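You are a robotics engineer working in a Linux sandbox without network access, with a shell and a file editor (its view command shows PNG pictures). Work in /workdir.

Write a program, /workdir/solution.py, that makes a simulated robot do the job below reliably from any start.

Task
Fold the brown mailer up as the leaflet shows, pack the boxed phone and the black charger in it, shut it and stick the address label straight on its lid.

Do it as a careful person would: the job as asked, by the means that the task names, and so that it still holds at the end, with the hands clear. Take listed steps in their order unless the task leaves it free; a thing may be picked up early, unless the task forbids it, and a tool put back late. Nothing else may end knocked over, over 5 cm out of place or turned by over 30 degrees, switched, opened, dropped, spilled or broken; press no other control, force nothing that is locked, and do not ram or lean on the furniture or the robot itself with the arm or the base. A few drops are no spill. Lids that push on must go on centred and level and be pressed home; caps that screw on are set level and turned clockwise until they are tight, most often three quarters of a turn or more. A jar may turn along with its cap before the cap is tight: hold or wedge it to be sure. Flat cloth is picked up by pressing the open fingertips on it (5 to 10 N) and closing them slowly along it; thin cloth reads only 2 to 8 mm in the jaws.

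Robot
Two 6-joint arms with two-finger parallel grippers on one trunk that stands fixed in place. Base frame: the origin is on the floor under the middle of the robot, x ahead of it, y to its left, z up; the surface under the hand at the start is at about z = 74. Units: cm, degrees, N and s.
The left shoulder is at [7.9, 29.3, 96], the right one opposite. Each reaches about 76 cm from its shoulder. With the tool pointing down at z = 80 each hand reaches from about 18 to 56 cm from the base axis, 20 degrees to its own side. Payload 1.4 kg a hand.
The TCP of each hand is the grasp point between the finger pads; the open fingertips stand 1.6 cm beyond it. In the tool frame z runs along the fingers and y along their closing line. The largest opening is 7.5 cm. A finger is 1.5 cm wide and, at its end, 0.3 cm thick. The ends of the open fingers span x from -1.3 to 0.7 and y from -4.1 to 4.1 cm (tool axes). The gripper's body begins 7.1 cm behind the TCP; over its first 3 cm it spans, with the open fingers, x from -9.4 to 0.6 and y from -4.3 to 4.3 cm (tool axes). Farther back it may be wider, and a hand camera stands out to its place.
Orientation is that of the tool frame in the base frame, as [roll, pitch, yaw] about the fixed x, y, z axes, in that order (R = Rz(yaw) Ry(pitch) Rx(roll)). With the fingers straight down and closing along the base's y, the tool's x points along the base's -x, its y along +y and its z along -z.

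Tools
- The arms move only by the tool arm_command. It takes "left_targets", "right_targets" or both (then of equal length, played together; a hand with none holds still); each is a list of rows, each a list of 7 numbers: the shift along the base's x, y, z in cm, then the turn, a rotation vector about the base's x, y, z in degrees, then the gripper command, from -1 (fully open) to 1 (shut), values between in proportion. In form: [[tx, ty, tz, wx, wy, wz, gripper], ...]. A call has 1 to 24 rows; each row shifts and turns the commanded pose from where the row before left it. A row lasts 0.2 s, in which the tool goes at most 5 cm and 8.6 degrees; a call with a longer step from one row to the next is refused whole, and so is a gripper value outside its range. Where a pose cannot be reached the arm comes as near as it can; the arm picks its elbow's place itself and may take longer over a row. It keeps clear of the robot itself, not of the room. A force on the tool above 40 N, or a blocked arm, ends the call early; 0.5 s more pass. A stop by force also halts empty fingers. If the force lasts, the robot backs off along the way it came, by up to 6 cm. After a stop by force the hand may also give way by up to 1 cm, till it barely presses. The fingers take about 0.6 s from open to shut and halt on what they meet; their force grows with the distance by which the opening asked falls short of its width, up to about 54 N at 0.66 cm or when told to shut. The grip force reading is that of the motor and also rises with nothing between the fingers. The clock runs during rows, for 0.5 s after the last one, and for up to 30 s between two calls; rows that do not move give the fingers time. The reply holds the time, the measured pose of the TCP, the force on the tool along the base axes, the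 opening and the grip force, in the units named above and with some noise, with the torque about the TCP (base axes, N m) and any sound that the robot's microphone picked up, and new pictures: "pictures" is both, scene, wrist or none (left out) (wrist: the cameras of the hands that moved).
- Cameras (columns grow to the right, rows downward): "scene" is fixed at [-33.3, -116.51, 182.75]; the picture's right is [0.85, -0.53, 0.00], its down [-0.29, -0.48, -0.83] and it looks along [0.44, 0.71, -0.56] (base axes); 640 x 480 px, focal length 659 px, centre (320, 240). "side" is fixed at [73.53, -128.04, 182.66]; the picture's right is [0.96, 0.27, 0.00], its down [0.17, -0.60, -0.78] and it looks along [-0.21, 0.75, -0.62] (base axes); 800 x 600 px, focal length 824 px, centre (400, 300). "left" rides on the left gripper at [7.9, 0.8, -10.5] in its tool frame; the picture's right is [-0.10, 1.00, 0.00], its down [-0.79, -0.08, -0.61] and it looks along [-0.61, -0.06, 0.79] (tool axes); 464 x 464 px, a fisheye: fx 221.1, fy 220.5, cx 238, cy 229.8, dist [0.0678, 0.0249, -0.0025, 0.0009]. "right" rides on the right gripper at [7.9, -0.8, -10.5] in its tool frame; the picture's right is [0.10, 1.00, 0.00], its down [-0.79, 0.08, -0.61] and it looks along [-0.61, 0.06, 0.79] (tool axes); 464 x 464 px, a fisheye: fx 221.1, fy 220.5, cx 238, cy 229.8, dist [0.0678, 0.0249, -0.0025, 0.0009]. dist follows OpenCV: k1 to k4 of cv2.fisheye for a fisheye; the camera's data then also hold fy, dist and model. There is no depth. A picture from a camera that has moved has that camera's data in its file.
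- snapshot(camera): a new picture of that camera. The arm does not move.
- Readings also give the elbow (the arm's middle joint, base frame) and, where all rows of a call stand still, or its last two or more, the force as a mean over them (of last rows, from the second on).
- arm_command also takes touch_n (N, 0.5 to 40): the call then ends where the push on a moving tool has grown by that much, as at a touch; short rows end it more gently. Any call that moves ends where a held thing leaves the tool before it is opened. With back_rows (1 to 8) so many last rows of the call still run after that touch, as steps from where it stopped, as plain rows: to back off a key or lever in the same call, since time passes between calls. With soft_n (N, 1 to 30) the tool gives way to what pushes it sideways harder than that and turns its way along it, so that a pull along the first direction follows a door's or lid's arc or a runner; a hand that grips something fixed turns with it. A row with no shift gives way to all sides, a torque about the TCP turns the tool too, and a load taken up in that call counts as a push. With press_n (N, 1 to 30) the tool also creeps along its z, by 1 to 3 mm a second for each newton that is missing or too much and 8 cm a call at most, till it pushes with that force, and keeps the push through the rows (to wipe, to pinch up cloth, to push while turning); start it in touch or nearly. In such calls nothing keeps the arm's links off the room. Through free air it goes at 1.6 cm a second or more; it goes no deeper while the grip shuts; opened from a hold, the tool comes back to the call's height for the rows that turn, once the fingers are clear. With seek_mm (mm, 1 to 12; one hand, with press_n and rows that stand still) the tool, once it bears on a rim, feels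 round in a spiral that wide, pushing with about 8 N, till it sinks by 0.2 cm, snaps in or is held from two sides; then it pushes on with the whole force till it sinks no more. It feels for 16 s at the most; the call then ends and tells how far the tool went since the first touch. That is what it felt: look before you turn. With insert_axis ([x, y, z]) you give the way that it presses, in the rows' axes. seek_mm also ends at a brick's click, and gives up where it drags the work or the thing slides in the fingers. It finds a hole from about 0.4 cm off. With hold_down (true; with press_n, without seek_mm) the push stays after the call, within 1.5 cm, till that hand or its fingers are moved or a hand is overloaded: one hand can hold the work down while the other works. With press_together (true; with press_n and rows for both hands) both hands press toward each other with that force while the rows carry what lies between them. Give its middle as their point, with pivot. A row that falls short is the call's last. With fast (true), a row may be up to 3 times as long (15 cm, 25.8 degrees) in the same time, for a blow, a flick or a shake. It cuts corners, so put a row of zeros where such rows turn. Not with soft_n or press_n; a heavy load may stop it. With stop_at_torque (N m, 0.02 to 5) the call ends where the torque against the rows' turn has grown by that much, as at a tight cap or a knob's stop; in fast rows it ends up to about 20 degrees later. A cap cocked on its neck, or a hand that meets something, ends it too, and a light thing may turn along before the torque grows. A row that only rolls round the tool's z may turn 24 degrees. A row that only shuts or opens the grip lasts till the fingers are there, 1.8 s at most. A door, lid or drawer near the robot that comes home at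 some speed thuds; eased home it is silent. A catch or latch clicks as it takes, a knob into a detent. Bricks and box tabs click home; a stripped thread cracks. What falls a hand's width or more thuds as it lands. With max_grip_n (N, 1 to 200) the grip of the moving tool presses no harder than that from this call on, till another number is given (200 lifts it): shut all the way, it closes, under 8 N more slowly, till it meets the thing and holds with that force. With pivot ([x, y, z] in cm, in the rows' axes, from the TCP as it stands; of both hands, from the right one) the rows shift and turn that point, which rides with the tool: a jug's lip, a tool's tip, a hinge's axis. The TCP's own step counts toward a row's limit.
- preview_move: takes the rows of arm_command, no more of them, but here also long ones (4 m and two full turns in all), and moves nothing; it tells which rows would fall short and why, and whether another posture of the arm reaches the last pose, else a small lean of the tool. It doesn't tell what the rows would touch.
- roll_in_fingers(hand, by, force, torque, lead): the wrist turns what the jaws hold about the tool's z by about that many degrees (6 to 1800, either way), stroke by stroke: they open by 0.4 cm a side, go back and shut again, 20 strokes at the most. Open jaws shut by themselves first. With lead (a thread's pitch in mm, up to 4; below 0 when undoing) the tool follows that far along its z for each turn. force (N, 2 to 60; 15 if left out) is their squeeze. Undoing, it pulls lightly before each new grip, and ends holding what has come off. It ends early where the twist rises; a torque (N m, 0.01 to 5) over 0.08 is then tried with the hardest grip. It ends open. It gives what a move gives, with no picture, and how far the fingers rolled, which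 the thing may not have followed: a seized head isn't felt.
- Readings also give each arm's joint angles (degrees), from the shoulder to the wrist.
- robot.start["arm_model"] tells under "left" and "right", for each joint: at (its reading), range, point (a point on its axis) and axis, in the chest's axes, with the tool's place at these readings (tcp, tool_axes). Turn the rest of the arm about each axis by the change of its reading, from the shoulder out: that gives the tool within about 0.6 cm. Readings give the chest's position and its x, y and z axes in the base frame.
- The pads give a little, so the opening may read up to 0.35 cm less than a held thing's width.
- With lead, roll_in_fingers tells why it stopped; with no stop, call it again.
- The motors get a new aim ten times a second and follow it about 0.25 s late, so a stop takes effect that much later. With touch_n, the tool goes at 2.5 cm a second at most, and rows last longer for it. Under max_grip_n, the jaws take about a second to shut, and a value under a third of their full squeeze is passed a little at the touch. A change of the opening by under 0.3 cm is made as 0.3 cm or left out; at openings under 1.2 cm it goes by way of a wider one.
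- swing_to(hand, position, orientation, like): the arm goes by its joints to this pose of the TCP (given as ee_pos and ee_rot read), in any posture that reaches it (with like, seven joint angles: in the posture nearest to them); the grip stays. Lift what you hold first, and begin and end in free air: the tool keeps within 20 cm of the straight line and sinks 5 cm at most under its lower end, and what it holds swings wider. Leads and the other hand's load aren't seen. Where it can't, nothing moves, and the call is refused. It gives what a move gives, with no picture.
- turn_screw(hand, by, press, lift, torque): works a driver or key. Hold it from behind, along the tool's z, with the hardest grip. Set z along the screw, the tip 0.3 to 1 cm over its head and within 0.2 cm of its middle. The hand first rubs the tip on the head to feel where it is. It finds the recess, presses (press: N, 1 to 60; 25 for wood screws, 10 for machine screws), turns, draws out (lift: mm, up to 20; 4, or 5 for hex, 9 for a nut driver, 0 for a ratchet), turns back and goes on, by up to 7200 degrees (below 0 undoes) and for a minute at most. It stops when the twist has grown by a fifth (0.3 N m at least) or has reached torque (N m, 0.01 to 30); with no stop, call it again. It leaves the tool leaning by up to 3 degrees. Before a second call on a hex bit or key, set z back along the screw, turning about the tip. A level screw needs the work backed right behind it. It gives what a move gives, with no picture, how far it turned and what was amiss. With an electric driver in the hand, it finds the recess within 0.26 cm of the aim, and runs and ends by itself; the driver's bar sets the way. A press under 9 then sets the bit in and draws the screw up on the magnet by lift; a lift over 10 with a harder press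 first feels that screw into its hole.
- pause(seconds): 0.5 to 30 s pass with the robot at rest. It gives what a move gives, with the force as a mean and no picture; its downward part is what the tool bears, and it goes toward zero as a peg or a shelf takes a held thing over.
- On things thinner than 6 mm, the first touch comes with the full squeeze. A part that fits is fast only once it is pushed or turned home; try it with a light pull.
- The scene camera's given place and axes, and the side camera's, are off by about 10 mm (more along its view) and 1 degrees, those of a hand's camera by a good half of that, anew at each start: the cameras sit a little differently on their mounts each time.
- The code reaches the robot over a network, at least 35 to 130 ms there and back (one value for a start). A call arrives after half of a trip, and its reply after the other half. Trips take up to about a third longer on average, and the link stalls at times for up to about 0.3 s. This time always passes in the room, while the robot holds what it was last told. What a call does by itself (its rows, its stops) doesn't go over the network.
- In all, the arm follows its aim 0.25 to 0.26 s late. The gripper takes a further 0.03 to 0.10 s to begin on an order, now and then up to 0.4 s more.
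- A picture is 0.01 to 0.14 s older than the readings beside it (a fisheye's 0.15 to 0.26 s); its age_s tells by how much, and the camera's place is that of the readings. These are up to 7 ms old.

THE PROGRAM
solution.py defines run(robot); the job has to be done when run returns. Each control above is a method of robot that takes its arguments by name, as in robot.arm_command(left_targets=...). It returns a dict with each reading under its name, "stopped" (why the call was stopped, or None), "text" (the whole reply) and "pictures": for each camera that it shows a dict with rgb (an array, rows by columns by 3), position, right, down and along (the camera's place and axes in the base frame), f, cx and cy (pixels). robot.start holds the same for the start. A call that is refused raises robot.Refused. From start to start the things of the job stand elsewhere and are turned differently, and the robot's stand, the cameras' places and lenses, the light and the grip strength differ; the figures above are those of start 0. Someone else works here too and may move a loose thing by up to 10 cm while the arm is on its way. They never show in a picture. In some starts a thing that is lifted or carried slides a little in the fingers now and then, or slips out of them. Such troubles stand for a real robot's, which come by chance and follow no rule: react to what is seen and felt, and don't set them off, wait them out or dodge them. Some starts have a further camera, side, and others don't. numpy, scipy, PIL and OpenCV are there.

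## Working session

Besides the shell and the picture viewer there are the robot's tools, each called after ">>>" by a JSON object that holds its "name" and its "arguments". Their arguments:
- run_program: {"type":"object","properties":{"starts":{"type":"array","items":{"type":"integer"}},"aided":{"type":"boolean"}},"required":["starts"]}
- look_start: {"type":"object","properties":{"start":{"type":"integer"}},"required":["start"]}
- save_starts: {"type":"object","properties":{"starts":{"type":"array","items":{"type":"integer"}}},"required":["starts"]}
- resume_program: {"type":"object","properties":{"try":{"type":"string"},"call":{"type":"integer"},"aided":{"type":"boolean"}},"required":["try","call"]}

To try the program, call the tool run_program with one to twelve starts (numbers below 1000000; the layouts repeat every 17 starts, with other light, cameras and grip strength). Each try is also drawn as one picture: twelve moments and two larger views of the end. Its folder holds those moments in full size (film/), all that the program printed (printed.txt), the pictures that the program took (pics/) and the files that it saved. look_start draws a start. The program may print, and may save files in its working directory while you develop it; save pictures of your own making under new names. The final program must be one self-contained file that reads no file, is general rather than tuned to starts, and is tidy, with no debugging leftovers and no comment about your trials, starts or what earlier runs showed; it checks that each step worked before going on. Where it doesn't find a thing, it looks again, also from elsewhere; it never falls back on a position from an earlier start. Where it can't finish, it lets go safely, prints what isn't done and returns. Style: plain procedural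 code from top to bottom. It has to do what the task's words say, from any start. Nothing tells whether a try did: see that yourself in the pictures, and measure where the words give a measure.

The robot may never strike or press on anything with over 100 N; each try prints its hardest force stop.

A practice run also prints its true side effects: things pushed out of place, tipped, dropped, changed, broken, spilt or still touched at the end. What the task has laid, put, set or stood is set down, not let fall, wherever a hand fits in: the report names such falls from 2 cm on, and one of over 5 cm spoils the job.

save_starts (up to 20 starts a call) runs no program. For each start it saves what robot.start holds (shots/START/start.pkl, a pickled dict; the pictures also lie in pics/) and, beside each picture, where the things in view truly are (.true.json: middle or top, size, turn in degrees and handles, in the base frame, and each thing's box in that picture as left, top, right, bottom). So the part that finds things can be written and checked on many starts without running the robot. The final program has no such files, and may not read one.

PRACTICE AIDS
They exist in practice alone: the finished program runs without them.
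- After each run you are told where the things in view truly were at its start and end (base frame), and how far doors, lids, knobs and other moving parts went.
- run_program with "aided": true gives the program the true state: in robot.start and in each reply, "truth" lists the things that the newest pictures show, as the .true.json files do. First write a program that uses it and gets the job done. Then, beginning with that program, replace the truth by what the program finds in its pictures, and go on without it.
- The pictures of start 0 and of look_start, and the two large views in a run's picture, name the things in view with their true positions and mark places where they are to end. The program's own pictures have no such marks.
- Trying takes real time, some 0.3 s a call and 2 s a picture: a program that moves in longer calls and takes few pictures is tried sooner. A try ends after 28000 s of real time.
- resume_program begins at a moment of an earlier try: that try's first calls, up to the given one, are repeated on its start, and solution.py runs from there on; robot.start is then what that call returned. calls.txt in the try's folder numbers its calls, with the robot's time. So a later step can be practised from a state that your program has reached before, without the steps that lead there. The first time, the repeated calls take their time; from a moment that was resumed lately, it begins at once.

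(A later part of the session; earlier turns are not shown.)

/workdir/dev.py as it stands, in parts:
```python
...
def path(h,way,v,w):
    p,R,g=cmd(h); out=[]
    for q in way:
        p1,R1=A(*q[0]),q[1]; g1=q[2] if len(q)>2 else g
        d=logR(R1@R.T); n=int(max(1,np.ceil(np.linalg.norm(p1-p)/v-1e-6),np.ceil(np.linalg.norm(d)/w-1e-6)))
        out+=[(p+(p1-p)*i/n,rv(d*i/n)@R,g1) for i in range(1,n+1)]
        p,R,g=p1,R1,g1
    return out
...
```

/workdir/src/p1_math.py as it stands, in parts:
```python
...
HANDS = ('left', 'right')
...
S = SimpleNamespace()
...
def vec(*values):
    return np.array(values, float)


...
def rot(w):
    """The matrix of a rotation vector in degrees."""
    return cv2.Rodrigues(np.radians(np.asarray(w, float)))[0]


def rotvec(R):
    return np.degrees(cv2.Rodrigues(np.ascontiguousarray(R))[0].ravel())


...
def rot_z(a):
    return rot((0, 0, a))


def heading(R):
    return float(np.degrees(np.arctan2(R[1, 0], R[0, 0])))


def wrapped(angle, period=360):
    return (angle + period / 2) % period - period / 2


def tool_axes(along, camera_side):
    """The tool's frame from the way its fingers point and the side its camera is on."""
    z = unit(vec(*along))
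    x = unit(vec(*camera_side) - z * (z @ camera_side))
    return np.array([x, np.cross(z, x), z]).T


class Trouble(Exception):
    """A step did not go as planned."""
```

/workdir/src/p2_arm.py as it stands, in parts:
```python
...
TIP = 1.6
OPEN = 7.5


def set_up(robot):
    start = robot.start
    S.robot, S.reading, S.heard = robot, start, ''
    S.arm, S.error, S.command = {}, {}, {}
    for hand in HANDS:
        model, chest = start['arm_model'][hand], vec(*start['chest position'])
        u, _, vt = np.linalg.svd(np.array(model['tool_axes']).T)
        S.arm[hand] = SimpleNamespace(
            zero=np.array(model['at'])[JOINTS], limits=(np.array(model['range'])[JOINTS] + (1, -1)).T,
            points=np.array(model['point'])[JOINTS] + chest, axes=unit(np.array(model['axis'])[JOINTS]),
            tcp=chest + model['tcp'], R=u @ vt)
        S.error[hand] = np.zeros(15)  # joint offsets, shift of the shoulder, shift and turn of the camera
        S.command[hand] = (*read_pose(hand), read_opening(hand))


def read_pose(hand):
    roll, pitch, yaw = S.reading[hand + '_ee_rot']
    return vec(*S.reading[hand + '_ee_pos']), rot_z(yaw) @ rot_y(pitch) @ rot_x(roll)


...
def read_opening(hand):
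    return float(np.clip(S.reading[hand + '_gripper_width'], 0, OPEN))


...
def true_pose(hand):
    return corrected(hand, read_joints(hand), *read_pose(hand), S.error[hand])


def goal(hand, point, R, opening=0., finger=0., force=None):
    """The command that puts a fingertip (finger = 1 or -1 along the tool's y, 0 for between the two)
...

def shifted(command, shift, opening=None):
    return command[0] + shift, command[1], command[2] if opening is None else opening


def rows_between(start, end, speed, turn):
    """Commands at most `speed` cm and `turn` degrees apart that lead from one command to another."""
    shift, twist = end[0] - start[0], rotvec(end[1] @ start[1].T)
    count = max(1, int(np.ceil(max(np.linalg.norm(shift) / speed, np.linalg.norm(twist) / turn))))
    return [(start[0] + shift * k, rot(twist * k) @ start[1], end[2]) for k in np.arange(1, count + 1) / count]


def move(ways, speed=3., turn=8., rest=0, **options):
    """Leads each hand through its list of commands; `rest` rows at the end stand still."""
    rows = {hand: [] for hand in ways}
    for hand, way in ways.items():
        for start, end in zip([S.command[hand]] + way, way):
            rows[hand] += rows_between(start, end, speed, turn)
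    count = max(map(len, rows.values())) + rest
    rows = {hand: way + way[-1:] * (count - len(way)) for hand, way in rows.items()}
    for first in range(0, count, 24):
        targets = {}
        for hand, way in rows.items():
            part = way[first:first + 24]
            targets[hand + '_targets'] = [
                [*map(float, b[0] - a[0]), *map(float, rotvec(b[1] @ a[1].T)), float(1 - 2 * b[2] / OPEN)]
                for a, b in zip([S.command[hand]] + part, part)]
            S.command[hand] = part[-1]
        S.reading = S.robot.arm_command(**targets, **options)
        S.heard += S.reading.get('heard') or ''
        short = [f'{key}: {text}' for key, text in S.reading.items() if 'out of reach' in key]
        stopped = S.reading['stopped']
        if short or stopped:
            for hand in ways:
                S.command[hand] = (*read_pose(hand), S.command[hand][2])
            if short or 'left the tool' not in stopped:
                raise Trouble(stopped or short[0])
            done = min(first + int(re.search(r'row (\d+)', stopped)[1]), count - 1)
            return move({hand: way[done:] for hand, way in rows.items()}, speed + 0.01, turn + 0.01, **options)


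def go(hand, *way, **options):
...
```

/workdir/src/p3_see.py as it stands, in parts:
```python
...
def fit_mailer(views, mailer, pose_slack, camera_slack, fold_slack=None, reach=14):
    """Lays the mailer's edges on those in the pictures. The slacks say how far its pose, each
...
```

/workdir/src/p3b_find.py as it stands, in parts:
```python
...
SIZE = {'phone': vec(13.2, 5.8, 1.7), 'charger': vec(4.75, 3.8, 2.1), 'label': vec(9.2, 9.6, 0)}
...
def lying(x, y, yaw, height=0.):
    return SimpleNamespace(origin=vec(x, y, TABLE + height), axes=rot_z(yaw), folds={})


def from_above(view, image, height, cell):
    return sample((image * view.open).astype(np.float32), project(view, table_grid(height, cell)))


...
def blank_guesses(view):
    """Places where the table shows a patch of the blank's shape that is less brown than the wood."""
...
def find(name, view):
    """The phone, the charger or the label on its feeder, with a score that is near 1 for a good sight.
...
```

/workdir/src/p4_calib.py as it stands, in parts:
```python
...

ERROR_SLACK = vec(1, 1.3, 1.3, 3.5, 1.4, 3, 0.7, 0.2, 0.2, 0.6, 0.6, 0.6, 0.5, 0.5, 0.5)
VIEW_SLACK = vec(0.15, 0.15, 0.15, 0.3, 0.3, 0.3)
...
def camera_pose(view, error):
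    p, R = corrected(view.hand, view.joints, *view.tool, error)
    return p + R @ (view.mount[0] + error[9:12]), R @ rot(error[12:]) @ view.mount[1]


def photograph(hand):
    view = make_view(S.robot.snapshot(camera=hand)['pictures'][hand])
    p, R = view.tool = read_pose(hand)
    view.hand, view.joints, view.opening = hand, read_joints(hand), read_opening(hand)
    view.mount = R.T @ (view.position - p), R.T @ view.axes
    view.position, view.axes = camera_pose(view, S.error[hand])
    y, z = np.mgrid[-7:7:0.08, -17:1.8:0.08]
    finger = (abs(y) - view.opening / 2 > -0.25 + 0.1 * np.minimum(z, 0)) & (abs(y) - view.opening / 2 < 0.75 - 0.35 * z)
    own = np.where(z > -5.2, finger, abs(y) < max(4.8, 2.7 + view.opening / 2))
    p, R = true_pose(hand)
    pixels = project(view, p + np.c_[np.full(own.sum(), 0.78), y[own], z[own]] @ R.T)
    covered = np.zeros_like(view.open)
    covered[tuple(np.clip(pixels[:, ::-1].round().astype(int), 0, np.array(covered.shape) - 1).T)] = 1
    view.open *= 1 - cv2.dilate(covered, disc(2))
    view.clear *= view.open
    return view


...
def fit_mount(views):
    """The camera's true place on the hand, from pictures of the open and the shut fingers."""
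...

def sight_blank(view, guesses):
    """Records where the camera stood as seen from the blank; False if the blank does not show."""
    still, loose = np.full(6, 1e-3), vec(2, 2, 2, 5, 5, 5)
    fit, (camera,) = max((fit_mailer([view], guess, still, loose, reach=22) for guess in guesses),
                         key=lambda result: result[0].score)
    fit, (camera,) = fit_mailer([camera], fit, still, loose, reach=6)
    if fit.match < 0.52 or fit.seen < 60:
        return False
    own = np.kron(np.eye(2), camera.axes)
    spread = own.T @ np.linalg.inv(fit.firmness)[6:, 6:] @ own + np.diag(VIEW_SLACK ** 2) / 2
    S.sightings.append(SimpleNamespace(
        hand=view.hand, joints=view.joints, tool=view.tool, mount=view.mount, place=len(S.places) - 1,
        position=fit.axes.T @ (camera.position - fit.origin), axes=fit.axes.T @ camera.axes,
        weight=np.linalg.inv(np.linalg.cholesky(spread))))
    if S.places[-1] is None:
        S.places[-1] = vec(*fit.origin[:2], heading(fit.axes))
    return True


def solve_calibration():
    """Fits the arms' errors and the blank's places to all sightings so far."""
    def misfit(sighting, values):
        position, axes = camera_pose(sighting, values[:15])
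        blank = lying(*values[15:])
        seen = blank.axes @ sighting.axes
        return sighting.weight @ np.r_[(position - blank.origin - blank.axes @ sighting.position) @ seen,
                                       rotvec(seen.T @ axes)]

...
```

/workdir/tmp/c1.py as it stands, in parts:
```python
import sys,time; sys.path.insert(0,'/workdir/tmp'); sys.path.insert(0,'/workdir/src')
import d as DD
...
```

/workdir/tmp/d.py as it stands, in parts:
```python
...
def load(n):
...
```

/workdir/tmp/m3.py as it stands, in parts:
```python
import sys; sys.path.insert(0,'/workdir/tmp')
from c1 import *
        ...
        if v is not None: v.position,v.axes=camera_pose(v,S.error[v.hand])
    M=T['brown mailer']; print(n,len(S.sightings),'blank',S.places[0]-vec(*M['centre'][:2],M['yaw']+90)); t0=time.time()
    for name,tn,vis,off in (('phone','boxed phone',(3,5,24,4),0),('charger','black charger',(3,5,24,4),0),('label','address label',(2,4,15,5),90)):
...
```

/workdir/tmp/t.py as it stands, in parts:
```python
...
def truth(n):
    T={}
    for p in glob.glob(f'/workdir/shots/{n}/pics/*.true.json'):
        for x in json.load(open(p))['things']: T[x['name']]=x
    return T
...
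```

```bash
cd /workdir; python - <<'E'
p='/workdir/src/p4_calib.py'; s=open(p).read()
a=s.index('def sight_blank'); b=s.index('def solve_calibration')
s=s[:a]+'''def sight_blank(view):
    """Records where the camera stood as seen from the flat blank, and updates the calibration."""
    def best(guesses):
        still, loose = np.full(6, 1e-3), vec(2, 2, 2, 5, 5, 5)
        fit, cameras = max((fit_mailer([view], guess, still, loose, reach=22) for guess in guesses),
                           key=lambda result: result[0].score)
        return fit_mailer(cameras, fit, still, loose, reach=6)

    fit, (camera,) = best([S.mailer])
    if fit.match < 0.6:
        fit, (camera,) = best([S.mailer] + blank_guesses(view))
    if fit.match < 0.52 or fit.seen < 60:
        return
    turn = view.axes @ camera.axes.T
    place = vec(*(view.position + turn @ (fit.origin - camera.position))[:2], heading(turn @ fit.axes))
    if not S.places or np.linalg.norm((place - S.places[-1]) * (1, 1, 0.5)) > 2 + 6 / len(S.sightings):
        S.places.append(place)
    own = np.kron(np.eye(2), camera.axes)
    spread = own.T @ np.linalg.inv(fit.firmness)[6:, 6:] @ own + np.diag(VIEW_SLACK ** 2) / 2
    S.sightings.append(SimpleNamespace(
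        hand=view.hand, joints=view.joints, tool=view.tool, mount=view.mount, place=len(S.places) - 1,
        position=fit.axes.T @ (camera.position - fit.origin), axes=fit.axes.T @ camera.axes,
        weight=np.linalg.inv(np.linalg.cholesky(spread))))
    solve_calibration()


'''+s[b:]
s=s.replace("ERROR_SLACK = vec(1, 1.3, 1.3, 3.5, 1.4, 3, 0.7, 0.2, 0.2,","ERROR_SLACK = vec(1, 1.3, 1.3, 3.5, 1.4, 3, 0.45, 0.2, 0.2,")
open(p,'w').write(s)
E
cat > src/p5_survey.py <<'E'
from p4_calib import *


# ---------------------------------------------------------------- poses
# Poses are written for the left hand in the mailer's frame and mirrored for the right hand.

FRONT, BACK, OUT, IN = (-1, 0, 0), (1, 0, 0), (0, 1, 0), (0, -1, 0)
ROOM = lying(0, 0, 0)


def lean(forward=0., inward=0.):
    """The way the fingers point when they lean from straight down."""
    return vec(np.tan(np.radians(forward)), -np.tan(np.radians(inward)), -1)


def mirrored(hand, frame=None):
    frame = frame or S.mailer
    return vec(*frame.origin[:2], TABLE), rot_z(heading(frame.axes)) * (1, SIDE[hand], 1)


def aim(hand, point, along, camera=FRONT, opening=0., finger=None, force=None, frame=None):
    """The command that puts a fingertip, the one toward `finger` if given, on a point."""
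    origin, axes = mirrored(hand, frame)
    R = tool_axes(axes @ along, axes @ camera)
    sign = 0 if finger is None else np.sign(R[:, 1] @ axes @ finger)
    return goal(hand, origin + axes @ point, R, opening, sign, None if force is None else axes @ force)


def fingertip(hand, finger=None):
    origin, axes = mirrored(hand)
    p, R = true_pose(hand)
    sign = 0 if finger is None else np.sign(R[:, 1] @ axes @ finger)
    return (p + R @ vec(0, sign * read_opening(hand) / 2, TIP) - origin) @ axes


def above(command, height):
    return shifted(command, UP * height)


def travel(ways, **options):
    move(ways, speed=4.8, turn=8.4, rest=2, **options)


# ---------------------------------------------------------------- the survey

OUTLOOKS = (((34, 17, 23), lean(8, 6)), ((42, 31, 24), lean(22, 0)), ((36, 31, 20), lean(12, 0)))
POSTURES = (((44, 12, 14), lean(15, 10), FRONT), ((46, 10, 12), lean(35, 0), FRONT),
            ((30, 10, 12), lean(-10, 15), FRONT), ((35, 14, 12), lean(0, 0), (-0.5, -0.8, 0)),
            ((33, 15, 14), lean(0, 20), (-0.6, 0.8, 0)), ((38, 6, 11), lean(20, 28), OUT),
            ((36, 14, 13), lean(10, 50), OUT), ((28, 6, 10), lean(15, 28), OUT))


def survey():
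    """Calibrates both arms and maps the bench."""
    S.mailer, S.sightings, S.places = lying(36, 0, 0), [], []
    pictures = {hand: [] for hand in HANDS}
    for opening in (OPEN, 0):
        travel({hand: [aim(hand, *OUTLOOKS[0], opening=opening, frame=ROOM)] * 3 for hand in HANDS})
        for hand in HANDS:
            pictures[hand].append(photograph(hand))
    S.mount = {hand: fit_mount(pictures[hand]) for hand in HANDS}
    views = []
    for hand in HANDS:
        S.error[hand][9:] = S.mount[hand][0]
    for outlook in OUTLOOKS:
        travel({hand: [aim(hand, *outlook, frame=ROOM)] for hand in HANDS})
        for hand in HANDS:
            views.append(photograph(hand))
            sight_blank(views[-1])
    for hand in HANDS:
        for posture in POSTURES:
            travel({hand: [aim(hand, *posture, frame=ROOM)]})
            sight_blank(photograph(hand))
        travel({hand: [aim(hand, *OUTLOOKS[-1], frame=ROOM)]})
    if min(sum(sighting.hand == hand for sighting in S.sightings) for hand in HANDS) < 3:
        raise Trouble('the flat mailer was not found')
    for view in views:
        view.position, view.axes = camera_pose(view, S.error[view.hand])
    S.things = {name: max((find(name, view) for view in views), key=lambda thing: thing.score) for name in SIZE}
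    S.bench = np.max([from_above(view, view.tones[..., 1] > -0.25, 0, 1.) for view in views], 0) > 0.5
E
cat > harness.py <<'E'
# dev only: recorder + checkpoints around the program in src/
import sys,os,pickle,glob,traceback,importlib,time,json
sys.path[:0]=['/workdir/src','/workdir']
import numpy as np
np.set_printoptions(precision=2,suppress=True,linewidth=220,legacy='1.25')
import p9_main as M, p4_calib, p2_arm
from p9_main import *
MODS=[m for k,m in sys.modules.items() if re.match(r'p\d\w?_',k)]
def patch(name,f):
    for m in MODS:
        if hasattr(m,name): setattr(m,name,f)
D=SimpleNamespace(n=0,truth={},step='',cam='side',film=False,views=0)
def log(*a):
    with open('log.txt','a') as f: print(*a,file=f)
def ab(n): return ''.join(w[0] for w in n.replace('brown mailer ','').split())
def tstate(all=False):
    out={ab(k):round(t['now']) for k,t in D.truth.items() if 'now' in t and (all or abs(t['now'])>3)}
    m=D.truth.get('brown mailer'); s=f"M({m['centre'][0]},{m['centre'][1]},{m['yaw']+90:.0f},t{m['tilt']})" if m else ''
    return s+' '+' '.join(f'{k}={v}' for k,v in sorted(out.items()))
def where():
    fr=[x for x in traceback.extract_stack() if '/src/p' in x.filename and x.name not in('move','go','grip','travel','photograph','<listcomp>','<dictcomp>','<genexpr>')]
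    return '>'.join(f'{x.name}:{x.lineno}' for x in fr[-2:])
class Rec:
    def __init__(f,robot): f.r=robot; f.start=robot.start; f.Refused=robot.Refused; f.take(robot.start,0)
    def take(f,r,n=1):
        D.n+=n
        for t in r.get('truth') or []: D.truth[t['name']]=t
        return r
    def snapshot(f,camera):
        r=f.take(f.r.snapshot(camera=camera)); return r
    def pause(f,**k): return f.take(f.r.pause(**k))
    def preview_move(f,**k): D.n+=1; return f.r.preview_move(**k)
    def arm_command(f,**k):
        film=D.film and not where().startswith(D.skip); r=f.take(f.r.arm_command(**k)); S.reading=r; out=[]
        for h in HANDS:
            if h+'_targets' in k or film:
                t=fingertip(h) if hasattr(S,'mailer') else vec(0,0,0)
                out.append(f"{h[0].upper()}{t.round(1)} w{r[h+'_gripper_width']:.1f} F{np.round(r[h+'_contact_force']).astype(int)}".replace('  ',' '))
        short=[v for x,v in r.items() if 'out of reach' in x]; n=D.n
        if film: f.take(f.r.snapshot(camera=D.cam))
        log(f'#{n}',where(),*out,r.get('heard') or '',('STOP '+r['stopped'][:90]) if r['stopped'] else '',('SHORT '+short[0]) if short else '',tstate() if film else '')
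        return r
def checkpoint(index):
    D.marks[index]=(D.n,S.reading['time'],pickle.dumps(({k:v for k,v in vars(S).items() if k not in('robot','reading')},D.truth)))
    pickle.dump(D.marks,open('marks.pkl','wb'))
def run(robot,until=None,film=(),extra=None,resume=None,skip=('look','zzz'),keep=True):
    rec=Rec(robot); first=0; D.marks={}; D.skip=tuple(skip)
    D.cam='side' if robot.start['time']>0 or 'side' in robot.start['pictures'] else 'scene'
    if robot.start['time']>0:
        t=robot.start['time']; cands=[]
        for p in sorted(glob.glob(f'/workdir/runs/{resume}*/marks.pkl')):
            marks=pickle.load(open(p,'rb')); cands+=[(abs(v[1]-t),k,marks) for k,v in marks.items()]
        e,first,marks=min(cands,key=lambda c:c[:2]); D.marks={k:v for k,v in marks.items() if k<first}
        D.n=marks[first][0]; state,D.truth=pickle.loads(marks[first][2]); vars(S).update(state); S.robot,S.reading=rec,robot.start
        D.cam=getattr(S,'devcam','side'); log('resumed',first,round(e,2))
    else: set_up(rec); S.devcam=D.cam
    real_photo=p4_calib.photograph
    def photo(hand):
        snap=rec.snapshot; got={}
        def spy(camera): r=snap(camera); got.update(r['pictures'][camera]); return r
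        rec.snapshot=spy; v=real_photo(hand); rec.snapshot=snap; v.n=D.n
        if keep:
            with open('views.pkl','ab') as f: pickle.dump((D.n,D.step,where(),hand,got,{k:x for k,x in S.reading.items() if k not in('pictures','text','truth','arm_model')},dict(S.error),getattr(S,'mailer',None),dict(D.truth)),f)
        return v
    patch('photograph',photo)
    if hasattr(M,'look'):
        real_look=M.look
        def look(*a,**k):
            r=real_look(*a,**k); m=S.mailer
            log(f"   LOOK {m.origin[0]:.1f},{m.origin[1]:.1f},{heading(m.axes):.0f} z{m.origin[2]-74:.1f} m{getattr(m,'match',0):.2f}",' '.join(f'{ab(k)}={v:.0f}' for k,v in sorted(m.folds.items()) if abs(v)>3),'| T',tstate()); return r
        patch('look',look)
    try:
        for index,(name,step) in list(enumerate(M.STEPS))[first:]:
            rec.take(robot.pause(seconds=.5)); S.reading=rec.take(robot.pause(seconds=.5)) if 0 else S.reading
            D.step=name; checkpoint(index)
            if until is not None and index>until: break
            D.film=index in film; log(f'== {index} {name} @{D.n}'); t0=time.process_time(); step(); log(f'   done cpu {time.process_time()-t0:.0f}s',tstate())
        if extra: D.film=False; extra()
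    except (Trouble,robot.Refused) as e:
        print('TROUBLE',D.step,e); log('TROUBLE',e,traceback.format_exc()[-700:])
    print('end',D.step,tstate())
E
sed -i 's/            rec.take(robot.pause(seconds=.5)); S.reading=rec.take(robot.pause(seconds=.5)) if 0 else S.reading/            S.reading=rec.take(robot.pause(seconds=.5))/' harness.py
cat > src/p9_main.py <<'E'
from p5_survey import *

STEPS = [('survey', survey)]
E
cat > solution.py <<'E'
import sys; sys.path.insert(0,'/workdir')
from harness import *
import harness
def extra():
    T=D.truth; m=T['brown mailer']
    print(len(S.sightings),len(S.places),'blank',S.places[-1]-vec(*m['centre'][:2],m['yaw']+90))
    for name,tn,off in (('phone','boxed phone',0),('charger','black charger',0),('label','address label',90)):
        f=S.things[name]; t=T[tn]; print(name,f"{f.score:.2f}",np.r_[f.origin[:2]-t['centre'][:2],wrapped(heading(f.axes)-t['yaw']-off,180)].round(1),end=' ')
    print()
    for h in HANDS:
        out=[]
        for P,z,x in (((0,13),lean(12,8),FRONT),((-3,3),lean(15,28),OUT)):
            E=lambda zz,F=None:aim(h,(*P,zz),z,x,force=F)
            try:
                travel({h:[E(12),E(3)]}); go(h,E(.3),E(.3,(0,0,-3)),speed=.8,rest=2); a=fingertip(h)
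                go(h,E(.3,(0,0,-10)),speed=1,rest=2); b=fingertip(h); go(h,E(.3),E(12)); out+=[(a-(*P,0)).round(2),round(b[2],2)]
            except Trouble as e: out.append(str(e))
        travel({h:[aim(h,*OUTLOOKS[-1],frame=ROOM)]}); print(h,*out)
def run(robot): harness.run(robot,extra=extra)
E
python -c "import harness"
```

```text
(no output)
```

>>> {"name": "run_program", "arguments": {"starts": [34,36,37,39], "aided": true}}

```text
start 34: the program ran to its end; ended at 115 s after 68 calls; force stops 0; side effects: none; picture: runs/081_start34/film.png
truly, at the start (base frame, cm): brown mailer middle [36.8, 4.6, 74.1], turned -67.0 degrees; boxed phone middle [41.8, -31.6, 74.8], turned -22.0 degrees; brown mailer inside top [37.1, 4.8, 74.3], turned -67.0 degrees; black charger middle [25.6, -16.5, 75.0], turned -101.0 degrees; address label middle [35.1, 44.9, 81.5], turned -98.0 degrees; brown mailer right front ear middle [33.5, -9.6, 74.1], turned to -0.0 degrees (shut 90.0, open 0.0); brown mailer left outer wall middle [31.7, 16.7, 74.1], turned to -0.0 degrees (shut 90.0, open 0.0); brown mailer left front ear middle [24.3, 12.3, 74.1], turned to -0.0 degrees (shut 90.0, open 0.0); brown mailer left wall top middle [30.3, 20.0, 74.1], turned to 0.0 degrees (shut 90.0, open 0.0); brown mailer left inner wall middle [29.0, 23.3, 74.1], turned to 0.0 degrees (shut 90.0, open 0.0); brown mailer right outer wall middle [41.8, -7.5, 74.1], turned to -0.0 degrees (shut 90.0, open 0.0); brown mailer front wall middle [28.8, 1.3, 74.1], turned to 0.0 degrees (shut 90.0, open 0.0); brown mailer left back ear middle [40.0, 18.9, 74.1], turned to 0.0 degrees (shut 90.0, open 0.0); brown mailer right wall top middle [43.2, -10.8, 74.1], turned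 to 0.0 degrees (shut 90.0, open 0.0); brown mailer right inner wall middle [44.6, -14.0, 74.1], turned to 0.0 degrees (shut 90.0, open 0.0); brown mailer back wall middle [44.8, 8.0, 74.1], turned to -0.0 degrees (shut 90.0, open 0.0)
truly, at the end (base frame, cm): brown mailer middle [36.8, 4.6, 74.2], turned -67.0 degrees; boxed phone middle [41.8, -31.6, 74.8], turned -22.0 degrees; brown mailer inside top [37.1, 4.8, 74.3], turned -67.0 degrees; black charger middle [25.6, -16.5, 75.0], turned -101.0 degrees; address label middle [35.1, 44.9, 81.5], turned -98.0 degrees; label feeder middle [38.7, 44.4, 77.7], turned -98.0 degrees; brown mailer left inner wall middle [29.0, 23.3, 74.2], turned to -0.0 degrees (shut 90.0, open 0.0); brown mailer left wall top middle [30.4, 20.0, 74.2], turned to 0.1 degrees (shut 90.0, open 0.0); brown mailer left back ear middle [40.1, 18.8, 74.2], turned to 0.0 degrees (shut 90.0, open 0.0); brown mailer left outer wall middle [31.7, 16.7, 74.2], turned to 0.0 degrees (shut 90.0, open 0.0); brown mailer left lid wing middle [48.3, 21.4, 74.2], turned to 0.0 degrees (shut 90.0, open 0.0); brown mailer right inner wall middle [44.5, -14.0, 74.2], turned to -0.0 degrees (shut 90.0, open 0.0); brown mailer right front ear middle [33.5, -9.6, 74.2], turned to 0.0 degrees (shut 90.0, open 0.0); brown mailer right wall top middle [43.2, -10.8, 74.2], turned to 0.1 degrees (shut 90.0, open 0.0); brown mailer left front ear middle [24.3, 12.3, 74.2], turned to 0.0 degrees (shut 90.0, open 0.0); brown mailer right outer wall middle [41.8, -7.5, 74.2], turned to 0.1 degrees (shut 90.0, open 0.0)
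truly, parts that move: brown mailer right front ear turns from 90 (shut) to 0 (open) degrees: -0 at the start, -0 to -0 on the way, 0 at the end; brown mailer left outer wall turns from 90 (shut) to 0 (open) degrees: -0 at the start, -0 to -0 on the way, 0 at the end; brown mailer left front ear turns from 90 (shut) to 0 (open) degrees: -0 at the start, -0 to -0 on the way, 0 at the end; brown mailer left wall top turns from 90 (shut) to 0 (open) degrees: 0 at the start, 0 to 0.1 on the way, 0.1 at the end; brown mailer left inner wall turns from 90 (shut) to 0 (open) degrees: 0 at the start, 0 to 0 on the way, -0 at the end; brown mailer right outer wall turns from 90 (shut) to 0 (open) degrees: -0 at the start, -0 to 0.1 on the way, 0.1 at the end; brown mailer front wall turns from 90 (shut) to 0 (open) degrees: 0 at the start, 0 to 0 on the way, 0 at the end; brown mailer left back ear turns from 90 (shut) to 0 (open) degrees: 0 at the start, 0 to 0 on the way, 0 at the end
22 1 blank [ 0.13  0.11 -0.69]
phone 0.88 [-0.1 -0.3 -1.1] charger 0.81 [0.2 0.8 1. ] label 0.91 [0.3 0.3 0. ] 
left [-0.24  0.3   0.28] 0.19 [0.08 0.12 0.55] 0.43
right [0.12 0.04 0.4 ] 0.28 [0.45 0.01 0.7 ] 0.53
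end survey M(36.8,4.6,23,t0)

start 36: the program ran to its end; ended at 101 s after 64 calls; force stops 0; side effects: none; picture: runs/081_start36/film.png
truly, at the start (base frame, cm): brown mailer middle [29.8, 4.7, 74.1], turned -93.0 degrees; boxed phone middle [43.1, -32.0, 74.8], turned 93.0 degrees; brown mailer inside top [30.2, 4.7, 74.3], turned -93.0 degrees; black charger middle [24.7, -30.6, 75.0], turned 38.0 degrees; address label middle [39.6, 27.2, 81.5], turned -55.0 degrees; brown mailer back wall middle [38.4, 4.3, 74.1], turned to -0.0 degrees (shut 90.0, open 0.0); brown mailer left outer wall middle [30.4, 17.8, 74.1], turned to -0.0 degrees (shut 90.0, open 0.0); brown mailer left back ear middle [38.8, 16.2, 74.1], turned to 0.0 degrees (shut 90.0, open 0.0); brown mailer front wall middle [21.1, 5.1, 74.1], turned to 0.0 degrees (shut 90.0, open 0.0); brown mailer left wall top middle [30.5, 21.4, 74.1], turned to 0.0 degrees (shut 90.0, open 0.0); brown mailer left front ear middle [21.8, 17.0, 74.1], turned to -0.0 degrees (shut 90.0, open 0.0); brown mailer lid middle [46.9, 3.9, 74.1], turned to -0.0 degrees (shut 90.0, open 0.0); brown mailer left inner wall middle [30.7, 24.9, 74.1], turned to 0.0 degrees (shut 90.0, open 0.0); brown mailer left lid wing middle [47.4, 15.0, 74.1], turned to 0.0 degrees (shut 90.0, open 0.0); brown mailer right inner wall middle [28.8, -15.5, 74.1], turned to 0.0 degrees (shut 90.0, open 0.0); brown mailer right back ear middle [37.7, -7.6, 74.1], turned to 0.0 degrees (shut 90.0, open 0.0)
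truly, at the end (base frame, cm): brown mailer middle [29.7, 4.6, 74.2], turned -93.0 degrees; boxed phone middle [43.1, -32.0, 74.8], turned 93.0 degrees; brown mailer inside top [30.1, 4.6, 74.3], turned -93.0 degrees; black charger middle [24.7, -30.6, 75.0], turned 38.0 degrees; address label middle [39.6, 27.2, 81.5], turned -55.0 degrees; label feeder middle [42.6, 29.3, 77.7], turned -55.0 degrees; brown mailer left inner wall middle [30.6, 24.8, 74.2], turned to -0.0 degrees (shut 90.0, open 0.0); brown mailer left wall top middle [30.5, 21.3, 74.2], turned to 0.1 degrees (shut 90.0, open 0.0); brown mailer left outer wall middle [30.3, 17.7, 74.2], turned to 0.0 degrees (shut 90.0, open 0.0); brown mailer left back ear middle [38.8, 16.1, 74.2], turned to 0.0 degrees (shut 90.0, open 0.0); brown mailer right inner wall middle [28.8, -15.6, 74.2], turned to -0.0 degrees (shut 90.0, open 0.0); brown mailer right wall top middle [29.0, -12.0, 74.2], turned to 0.0 degrees (shut 90.0, open 0.0); brown mailer left front ear middle [21.8, 16.9, 74.2], turned to 0.0 degrees (shut 90.0, open 0.0); brown mailer left lid wing middle [47.4, 14.9, 74.2], turned to 0.0 degrees (shut 90.0, open 0.0); brown mailer right outer wall middle [29.2, -8.5, 74.2], turned to 0.0 degrees (shut 90.0, open 0.0); brown mailer right back ear middle [37.7, -7.6, 74.2], turned to 0.0 degrees (shut 90.0, open 0.0)
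truly, parts that move: brown mailer back wall turns from 90 (shut) to 0 (open) degrees: -0 at the start, -0 to -0 on the way, 0 at the end; brown mailer left outer wall turns from 90 (shut) to 0 (open) degrees: -0 at the start, -0 to -0 on the way, 0 at the end; brown mailer left back ear turns from 90 (shut) to 0 (open) degrees: 0 at the start, 0 to 0 on the way, 0 at the end; brown mailer front wall turns from 90 (shut) to 0 (open) degrees: 0 at the start, 0 to 0 on the way, 0 at the end; brown mailer left wall top turns from 90 (shut) to 0 (open) degrees: 0 at the start, 0 to 0.1 on the way, 0.1 at the end; brown mailer left front ear turns from 90 (shut) to 0 (open) degrees: -0 at the start, -0 to -0 on the way, 0 at the end; brown mailer lid turns from 90 (shut) to 0 (open) degrees: -0 at the start, -0 to -0 on the way, -0 at the end; brown mailer left inner wall turns from 90 (shut) to 0 (open) degrees: 0 at the start, 0 to 0 on the way, -0 at the end
21 1 blank [0.44 0.16 0.88]
phone 0.91 [0.7 0.  1.2] charger 0.79 [ 0.1 -0.4 -1.5] label 0.93 [0.2 0.3 0.5] 
left [0.04 0.17 0.38] 0.3 [ 0.3  -0.03  0.67] 0.58
right right hand out of reach, approached as far as the arm can: row 1 (row 1: the arm would meet the robot's body; short by 0.5 cm and 1.0 degrees) right hand out of reach, approached as far as the arm can: row 1 (row 1: the arm would meet the robot's body; short by 1.2 cm and 8.0 degrees)
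end survey M(29.7,4.6,-3,t0)

start 37: the program ran to its end; ended at 104 s after 66 calls; force stops 0; side effects: none; picture: runs/081_start37/film.png
truly, at the start (base frame, cm): brown mailer middle [29.4, 2.7, 74.1], turned -102.0 degrees; boxed phone middle [33.7, -42.2, 75.0], turned -68.0 degrees; brown mailer inside top [29.8, 2.6, 74.3], turned -102.0 degrees; black charger middle [33.6, -27.9, 75.0], turned 81.0 degrees; address label middle [50.4, 32.7, 81.5], turned -66.0 degrees; brown mailer right inner wall middle [25.2, -17.0, 74.1], turned to 0.0 degrees (shut 90.0, open 0.0); brown mailer right back ear middle [35.2, -10.7, 74.1], turned to 0.0 degrees (shut 90.0, open 0.0); brown mailer right lid wing middle [43.9, -11.7, 74.1], turned to 0.0 degrees (shut 90.0, open 0.0); brown mailer right wall top middle [25.9, -13.6, 74.1], turned to 0.0 degrees (shut 90.0, open 0.0); brown mailer front wall middle [21.0, 4.5, 74.1], turned to 0.0 degrees (shut 90.0, open 0.0); brown mailer left front ear middle [23.5, 16.1, 74.1], turned to -0.0 degrees (shut 90.0, open 0.0); brown mailer left outer wall middle [32.1, 15.5, 74.1], turned to -0.0 degrees (shut 90.0, open 0.0); brown mailer right outer wall middle [26.7, -10.1, 74.1], turned to -0.0 degrees (shut 90.0, open 0.0); brown mailer left wall top middle [32.9, 19.0, 74.1], turned to 0.0 degrees (shut 90.0, open 0.0); brown mailer back wall middle [37.9, 0.9, 74.1], turned to -0.0 degrees (shut 90.0, open 0.0); brown mailer left back ear middle [40.2, 12.6, 74.1], turned to 0.0 degrees (shut 90.0, open 0.0)
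truly, at the end (base frame, cm): brown mailer middle [29.4, 2.7, 74.1], turned -102.0 degrees; boxed phone middle [33.7, -42.2, 75.0], turned -68.0 degrees; brown mailer inside top [29.8, 2.7, 74.3], turned -102.0 degrees; black charger middle [33.6, -27.9, 75.0], turned 81.0 degrees; address label middle [50.4, 32.7, 81.5], turned -66.0 degrees; brown mailer left inner wall middle [33.6, 22.5, 74.2], turned to -0.0 degrees (shut 90.0, open 0.0); brown mailer left wall top middle [32.9, 19.1, 74.2], turned to 0.1 degrees (shut 90.0, open 0.0); brown mailer left outer wall middle [32.1, 15.5, 74.2], turned to 0.0 degrees (shut 90.0, open 0.0); label feeder middle [53.8, 34.2, 77.7], turned -66.0 degrees; brown mailer right inner wall middle [25.2, -17.0, 74.2], turned to -0.0 degrees (shut 90.0, open 0.0); brown mailer left front ear middle [23.6, 16.1, 74.2], turned to 0.0 degrees (shut 90.0, open 0.0); brown mailer left back ear middle [40.2, 12.6, 74.2], turned to 0.0 degrees (shut 90.0, open 0.0); brown mailer right wall top middle [25.9, -13.6, 74.2], turned to -0.0 degrees (shut 90.0, open 0.0); brown mailer right back ear middle [35.3, -10.7, 74.2], turned to 0.0 degrees (shut 90.0, open 0.0); brown mailer right lid wing middle [43.9, -11.7, 74.2], turned to 0.0 degrees (shut 90.0, open 0.0); brown mailer right outer wall middle [26.7, -10.1, 74.2], turned to 0.0 degrees (shut 90.0, open 0.0)
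truly, parts that move: brown mailer right inner wall turns from 90 (shut) to 0 (open) degrees: 0 at the start, 0 to 0 on the way, -0 at the end; brown mailer right back ear turns from 90 (shut) to 0 (open) degrees: 0 at the start, 0 to 0 on the way, 0 at the end; brown mailer right lid wing turns from 90 (shut) to 0 (open) degrees: 0 at the start, 0 to 0 on the way, 0 at the end; brown mailer right wall top turns from 90 (shut) to 0 (open) degrees: 0 at the start, 0 to 0 on the way, -0 at the end; brown mailer front wall turns from 90 (shut) to 0 (open) degrees: 0 at the start, 0 to 0 on the way, 0 at the end; brown mailer left front ear turns from 90 (shut) to 0 (open) degrees: -0 at the start, -0 to -0 on the way, 0 at the end; brown mailer left outer wall turns from 90 (shut) to 0 (open) degrees: -0 at the start, -0 to -0 on the way, 0 at the end; brown mailer right outer wall turns from 90 (shut) to 0 (open) degrees: -0 at the start, -0 to -0 on the way, 0 at the end
22 1 blank [0.97 0.16 0.49]
phone 0.89 [ 1.3 -0.1  0.9] charger 0.78 [ 1.2 -0.9  1.3] label 0.92 [0.6 0.3 0.1] 
left [-0.37  0.01  0.29] 0.18 [-0.1  -0.1   0.56] 0.49
right right hand out of reach, approached as far as the arm can: row 3 (row 3: the arm would meet the robot's body; short by 0.7 cm and 0.0 degrees) [0.24 0.05 0.7 ] 0.61
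end survey M(29.4,2.7,-12,t0)

start 39: the program ran to its end; ended at 101 s after 63 calls; force stops 0; side effects: none; picture: runs/081_start39/film.png
truly, at the start (base frame, cm): brown mailer middle [27.6, 0.3, 74.1], turned -62.0 degrees; boxed phone middle [51.7, -22.3, 74.8], turned -48.0 degrees; brown mailer inside top [28.0, 0.5, 74.3], turned -62.0 degrees; black charger middle [30.5, -30.1, 75.0], turned -158.0 degrees; address label middle [37.4, 39.1, 81.5], turned -80.0 degrees; brown mailer back wall middle [35.3, 4.3, 74.1], turned to -0.0 degrees (shut 90.0, open 0.0); brown mailer left back ear middle [29.6, 14.7, 74.1], turned to 0.0 degrees (shut 90.0, open 0.0); brown mailer lid middle [42.8, 8.3, 74.1], turned to -0.0 degrees (shut 90.0, open 0.0); brown mailer left lid wing middle [37.6, 18.1, 74.1], turned to 0.0 degrees (shut 90.0, open 0.0); brown mailer left outer wall middle [21.5, 11.8, 74.1], turned to -0.0 degrees (shut 90.0, open 0.0); brown mailer left wall top middle [19.8, 15.0, 74.1], turned to 0.0 degrees (shut 90.0, open 0.0); brown mailer right back ear middle [40.7, -6.3, 74.1], turned to 0.0 degrees (shut 90.0, open 0.0); brown mailer left inner wall middle [18.2, 18.1, 74.1], turned to 0.0 degrees (shut 90.0, open 0.0); brown mailer front wall middle [20.0, -3.8, 74.1], turned to 0.0 degrees (shut 90.0, open 0.0); brown mailer left front ear middle [14.5, 6.8, 74.1], turned to -0.0 degrees (shut 90.0, open 0.0); key mat middle [36.9, -64.5, 78.7], turned -90.0 degrees
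truly, at the end (base frame, cm): brown mailer middle [27.6, 0.3, 74.2], turned -62.0 degrees; boxed phone middle [51.7, -22.3, 74.8], turned -48.0 degrees; brown mailer inside top [28.0, 0.5, 74.3], turned -62.0 degrees; black charger middle [30.5, -30.1, 75.0], turned -158.0 degrees; address label middle [37.4, 39.1, 81.5], turned -80.0 degrees; label feeder middle [41.0, 39.7, 77.7], turned -80.0 degrees; brown mailer left lid wing middle [37.6, 18.1, 74.1], turned to -0.0 degrees (shut 90.0, open 0.0); brown mailer right inner wall middle [37.1, -17.6, 74.2], turned to -0.0 degrees (shut 90.0, open 0.0); brown mailer right wall top middle [35.4, -14.5, 74.2], turned to 0.1 degrees (shut 90.0, open 0.0); brown mailer left back ear middle [29.6, 14.8, 74.2], turned to -0.0 degrees (shut 90.0, open 0.0); brown mailer right front ear middle [25.6, -14.2, 74.2], turned to 0.0 degrees (shut 90.0, open 0.0); brown mailer right outer wall middle [33.7, -11.3, 74.2], turned to 0.1 degrees (shut 90.0, open 0.0); brown mailer left inner wall middle [18.2, 18.1, 74.2], turned to -0.0 degrees (shut 90.0, open 0.0); brown mailer left wall top middle [19.8, 15.0, 74.2], turned to -0.0 degrees (shut 90.0, open 0.0); brown mailer left outer wall middle [21.5, 11.9, 74.2], turned to 0.0 degrees (shut 90.0, open 0.0); brown mailer lid middle [42.8, 8.3, 74.1], turned to 0.0 degrees (shut 90.0, open 0.0)
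truly, parts that move: brown mailer back wall turns from 90 (shut) to 0 (open) degrees: -0 at the start, -0 to -0 on the way, -0 at the end; brown mailer left back ear turns from 90 (shut) to 0 (open) degrees: 0 at the start, 0 to 0 on the way, -0 at the end; brown mailer lid turns from 90 (shut) to 0 (open) degrees: -0 at the start, -0 to -0 on the way, 0 at the end; brown mailer left lid wing turns from 90 (shut) to 0 (open) degrees: 0 at the start, 0 to 0 on the way, -0 at the end; brown mailer left outer wall turns from 90 (shut) to 0 (open) degrees: -0 at the start, -0 to -0 on the way, 0 at the end; brown mailer left wall top turns from 90 (shut) to 0 (open) degrees: 0 at the start, 0 to 0 on the way, -0 at the end; brown mailer right back ear turns from 90 (shut) to 0 (open) degrees: 0 at the start, 0 to 0 on the way, 0 at the end; brown mailer left inner wall turns from 90 (shut) to 0 (open) degrees: 0 at the start, 0 to 0 on the way, -0 at the end
22 1 blank [1.17 0.19 0.67]
phone 0.87 [1.4 0.5 0.8] charger 0.81 [2.5 0.5 1.3] label 0.93 [0.5 0.4 0.9] 
left left hand out of reach, approached as far as the arm can: row 3 (row 3: the arm would meet the robot's body; short by 0.6 cm and 0.0 degrees) left hand out of reach, approached as far as the arm can: row 14 (row 14: the arm would meet the robot's body; short by 2.5 cm and 0.0 degrees)
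right [0.01 0.07 0.27] 0.22 [ 0.09 -0.05  0.35] 0.29
end survey M(27.6,0.3,28,t0)
```

```bash
cd /workdir; python - <<'E'
p='/workdir/src/p2_arm.py'; s=open(p).read()
a=s.index('def shifted')
s=s[:a]+'''def shifted(command, shift, opening=None):
    return command[0] + shift, command[1], command[2] if opening is None else opening


def turned(command, pivot, turn):
    return pivot + rot(turn) @ (command[0] - pivot), rot(turn) @ command[1], command[2]


def stand_gap(command):
    """How far the gripper keeps from the robot's own stand."""
    centres = command[0] + GRIPPER[:, :3] @ command[1].T
    beyond = centres[:, ::2] - STAND
    return (np.linalg.norm(np.maximum(beyond, 0), axis=1) + np.minimum(beyond.max(1), 0) - GRIPPER[:, 3]).min()


def off_the_stand(command):
    for _ in range(20):
        if stand_gap(command) < 0.6:
            command = turned(command, command[0] + command[1][:, 2] * TIP, (0, 2, 0))
    return command


def rows_along(start, way, speed, turn):
    """Commands at most `speed` cm and `turn` degrees apart that lead through a list of commands."""
    rows = []
    for a, b in zip([start] + way, way):
        shift, twist = b[0] - a[0], rotvec(b[1] @ a[1].T)
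        count = max(1, int(np.ceil(max(np.linalg.norm(shift) / speed, np.linalg.norm(twist) / turn))))
        rows += [(a[0] + shift * k, rot(twist * k) @ a[1], b[2]) for k in np.arange(1, count + 1) / count]
    return rows


def move(ways, speed=3., turn=8., rest=0, **options):
    """Leads each hand through its list of commands; `rest` rows at the end stand still."""
    ways = {hand: rows_along(S.command[hand], way, speed, turn) for hand, way in ways.items()}
    count = max(map(len, ways.values())) + rest
    ways = {hand: [off_the_stand(row) for row in way + way[-1:] * (count - len(way))] for hand, way in ways.items()}
    while any(ways.values()):
        targets, sent = {}, {hand: [S.command[hand]] for hand in ways}
        done = [0]
        for index in range(len(next(iter(ways.values())))):
            steps = {hand: rows_along(sent[hand][-1], [way[index]], 4.95, 8.55) for hand, way in ways.items()}
            count = max(map(len, steps.values()))
            for hand, rows in steps.items():
                sent[hand] += rows + rows[-1:] * (count - len(rows))
            done += [index] * (count - 1) + [index + 1]
        for hand, rows in sent.items():
            targets[hand + '_targets'] = [
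                [*map(float, b[0] - a[0]), *map(float, rotvec(b[1] @ a[1].T)), float(1 - 2 * b[2] / OPEN)]
                for a, b in zip(rows, rows[1:25])]
        S.reading = S.robot.arm_command(**targets, **options)
        S.heard += S.reading.get('heard') or ''
        stopped = S.reading['stopped']
        ended = stopped or ''.join(text for key, text in S.reading.items() if 'out of reach' in key)
        row = int(re.search(r'row (\\d+)', ended)[1]) if ended else min(24, len(done) - 1)
        for hand, rows in sent.items():
            S.command[hand] = (*read_pose(hand), rows[row][2]) if ended else rows[row]
        if stopped and 'left the tool' not in stopped:
            raise Trouble(stopped)
        ways = {hand: way[max(done[row], 1 if ended else 0):] for hand, way in ways.items()}


def go(hand, *way, **options):
    move({hand: list(way)}, **options)


def grip(hand, opening, **options):
    go(hand, shifted(S.command[hand], 0, opening), rest=3, **options)
'''
s=s.replace("OPEN = 7.5\n","""OPEN = 7.5
STAND = vec(15.1, 86)  # the front and the top of the robot's stand
GRIPPER = np.array([(x, side * y, z, radius) for side in (1, -1) for x, y, z, radius in (
    (0, 0, -0.7, 1.4), (9.3, 0, -12.2, 2.1), (-7.8, 2.6, -8.2, 3), (-0.8, 2.2, -7.1, 2.9), (-3.3, 0, -13.3, 3.8),
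    (-3.1, 0, -18, 3.5), (-8.1, 0, -12.1, 2.7))])  # as balls in the tool's frame
""")
open(p,'w').write(s)
E
cat > solution.py <<'E'
import sys; sys.path.insert(0,'/workdir')
from harness import *
import harness
def run(robot):
    set_up(robot); S.mailer=lying(36,0,0)
    E=lambda h,F:aim(h,(0,13,0),lean(12,8),force=vec(0,0,-F))
    travel({h:[above(E(h,0),10),above(E(h,0),3)] for h in HANDS}); move({h:[E(h,0),E(h,10)] for h in HANDS},speed=1,rest=2)
    def st(r): print([ (np.round(r[h+'_ee_pos'],1),r[h+'_contact_force']) for h in HANDS])
    st(S.reading); print([S.command[h][0] for h in HANDS])
    z=[0,0,0,0,0,0,1]
    r=robot.arm_command(left_targets=[z]*24,right_targets=[[0,0,0,0,0,8,1]]*24); st(r); print([l for l in r['text'].split('\n') if 'reach' in l or 'command' in l]); print(r['time']-S.reading['time'])
    r=robot.arm_command(left_targets=[z]*4,right_targets=[z]*4); st(r)
    r=robot.arm_command(left_targets=[[0,0,2,0,0,0,1]]*5,right_targets=[[0,0,2,0,0,0,1]]*5); st(r)
E
```

```text
(no output)
```

>>> {"name": "run_program", "arguments": {"starts": [34]}}

```text
start 34: the program ran to its end; ended at 12 s after 5 calls; force stops 0; side effects: none; picture: runs/082_start34/film.png
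truly, at the start (base frame, cm): brown mailer middle [36.8, 4.6, 74.1], turned -67.0 degrees; boxed phone middle [41.8, -31.6, 74.8], turned -22.0 degrees; brown mailer inside top [37.1, 4.8, 74.3], turned -67.0 degrees; black charger middle [25.6, -16.5, 75.0], turned -101.0 degrees; address label middle [35.1, 44.9, 81.5], turned -98.0 degrees; brown mailer right front ear middle [33.5, -9.6, 74.1], turned to -0.0 degrees (shut 90.0, open 0.0); brown mailer left outer wall middle [31.7, 16.7, 74.1], turned to -0.0 degrees (shut 90.0, open 0.0); brown mailer left front ear middle [24.3, 12.3, 74.1], turned to -0.0 degrees (shut 90.0, open 0.0); brown mailer left wall top middle [30.3, 20.0, 74.1], turned to 0.0 degrees (shut 90.0, open 0.0); brown mailer left inner wall middle [29.0, 23.3, 74.1], turned to 0.0 degrees (shut 90.0, open 0.0); brown mailer right outer wall middle [41.8, -7.5, 74.1], turned to -0.0 degrees (shut 90.0, open 0.0); brown mailer front wall middle [28.8, 1.3, 74.1], turned to 0.0 degrees (shut 90.0, open 0.0); brown mailer left back ear middle [40.0, 18.9, 74.1], turned to 0.0 degrees (shut 90.0, open 0.0); brown mailer right wall top middle [43.2, -10.8, 74.1], turned to 0.0 degrees (shut 90.0, open 0.0); brown mailer right inner wall middle [44.6, -14.0, 74.1], turned to 0.0 degrees (shut 90.0, open 0.0); brown mailer back wall middle [44.8, 8.0, 74.1], turned to -0.0 degrees (shut 90.0, open 0.0)
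truly, at the end (base frame, cm): brown mailer middle [36.6, 4.7, 74.2], turned -67.0 degrees; boxed phone middle [41.8, -31.6, 74.8], turned -22.0 degrees; brown mailer inside top [36.9, 4.9, 74.3], turned -67.0 degrees; black charger middle [25.6, -16.5, 75.0], turned -101.0 degrees; address label middle [35.1, 44.9, 81.5], turned -98.0 degrees; brown mailer left outer wall middle [31.5, 16.8, 74.2], turned to 0.0 degrees (shut 90.0, open 0.0); brown mailer right front ear middle [33.3, -9.5, 74.2], turned to -0.0 degrees (shut 90.0, open 0.0); brown mailer left wall top middle [30.1, 20.1, 74.2], turned to -0.0 degrees (shut 90.0, open 0.0); brown mailer left back ear middle [39.8, 19.0, 74.2], turned to 0.0 degrees (shut 90.0, open 0.0); brown mailer left front ear middle [24.1, 12.4, 74.2], turned to 0.0 degrees (shut 90.0, open 0.0); brown mailer left inner wall middle [28.7, 23.4, 74.2], turned to -0.0 degrees (shut 90.0, open 0.0); brown mailer right wall top middle [43.0, -10.6, 74.2], turned to -0.0 degrees (shut 90.0, open 0.0); brown mailer right outer wall middle [41.6, -7.3, 74.2], turned to 0.0 degrees (shut 90.0, open 0.0); brown mailer right inner wall middle [44.4, -13.9, 74.2], turned to -0.0 degrees (shut 90.0, open 0.0); brown mailer back wall middle [44.5, 8.1, 74.2], turned to 0.0 degrees (shut 90.0, open 0.0); brown mailer front wall middle [28.6, 1.4, 74.2], turned to 0.0 degrees (shut 90.0, open 0.0)
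truly, parts that move: brown mailer right front ear turns from 90 (shut) to 0 (open) degrees: -0 at the start, -0 to -0 on the way, -0 at the end; brown mailer left outer wall turns from 90 (shut) to 0 (open) degrees: -0 at the start, -0 to -0 on the way, 0 at the end; brown mailer left front ear turns from 90 (shut) to 0 (open) degrees: -0 at the start, -0 to -0 on the way, 0 at the end; brown mailer left wall top turns from 90 (shut) to 0 (open) degrees: 0 at the start, 0 to 0 on the way, -0 at the end; brown mailer left inner wall turns from 90 (shut) to 0 (open) degrees: 0 at the start, 0 to 0 on the way, -0 at the end; brown mailer right outer wall turns from 90 (shut) to 0 (open) degrees: -0 at the start, -0 to -0 on the way, 0 at the end; brown mailer front wall turns from 90 (shut) to 0 (open) degrees: 0 at the start, 0 to 0 on the way, 0 at the end; brown mailer left back ear turns from 90 (shut) to 0 (open) degrees: 0 at the start, 0 to 0 on the way, 0 at the end
[(array([35.8, 13.3, 75.7]), [0.8, 0.4, 12.9]), (array([ 35.6, -13.4,  75.5]), [0.5, -0.8, 10.9])]
[array([33.57, 14.67, 73.65]), array([ 33.57, -14.67,  73.65])]
[(array([35.8, 13.3, 75.7]), [-0.8, 0.6, 12.8]), (array([ 35.1, -13.4,  75.6]), [-0.6, 1.0, 13.5])]
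['right hand out of reach, approached as far as the arm can: row 20 (row 20: joint 6 at its end (1 is at the shoulder); short by 0.1 cm and 8.0 degrees)']
4.699999999999999
[(array([35.8, 13.3, 75.7]), [-0.6, 1.1, 12.5]), (array([ 35.1, -13.4,  75.6]), [-0.8, 0.8, 13.6])]
[(array([33.3, 14.7, 83.3]), [0.6, -0.1, -0.8]), (array([ 33.2, -14.8,  83.2]), [-0.6, -0.3, -1.4])]
```

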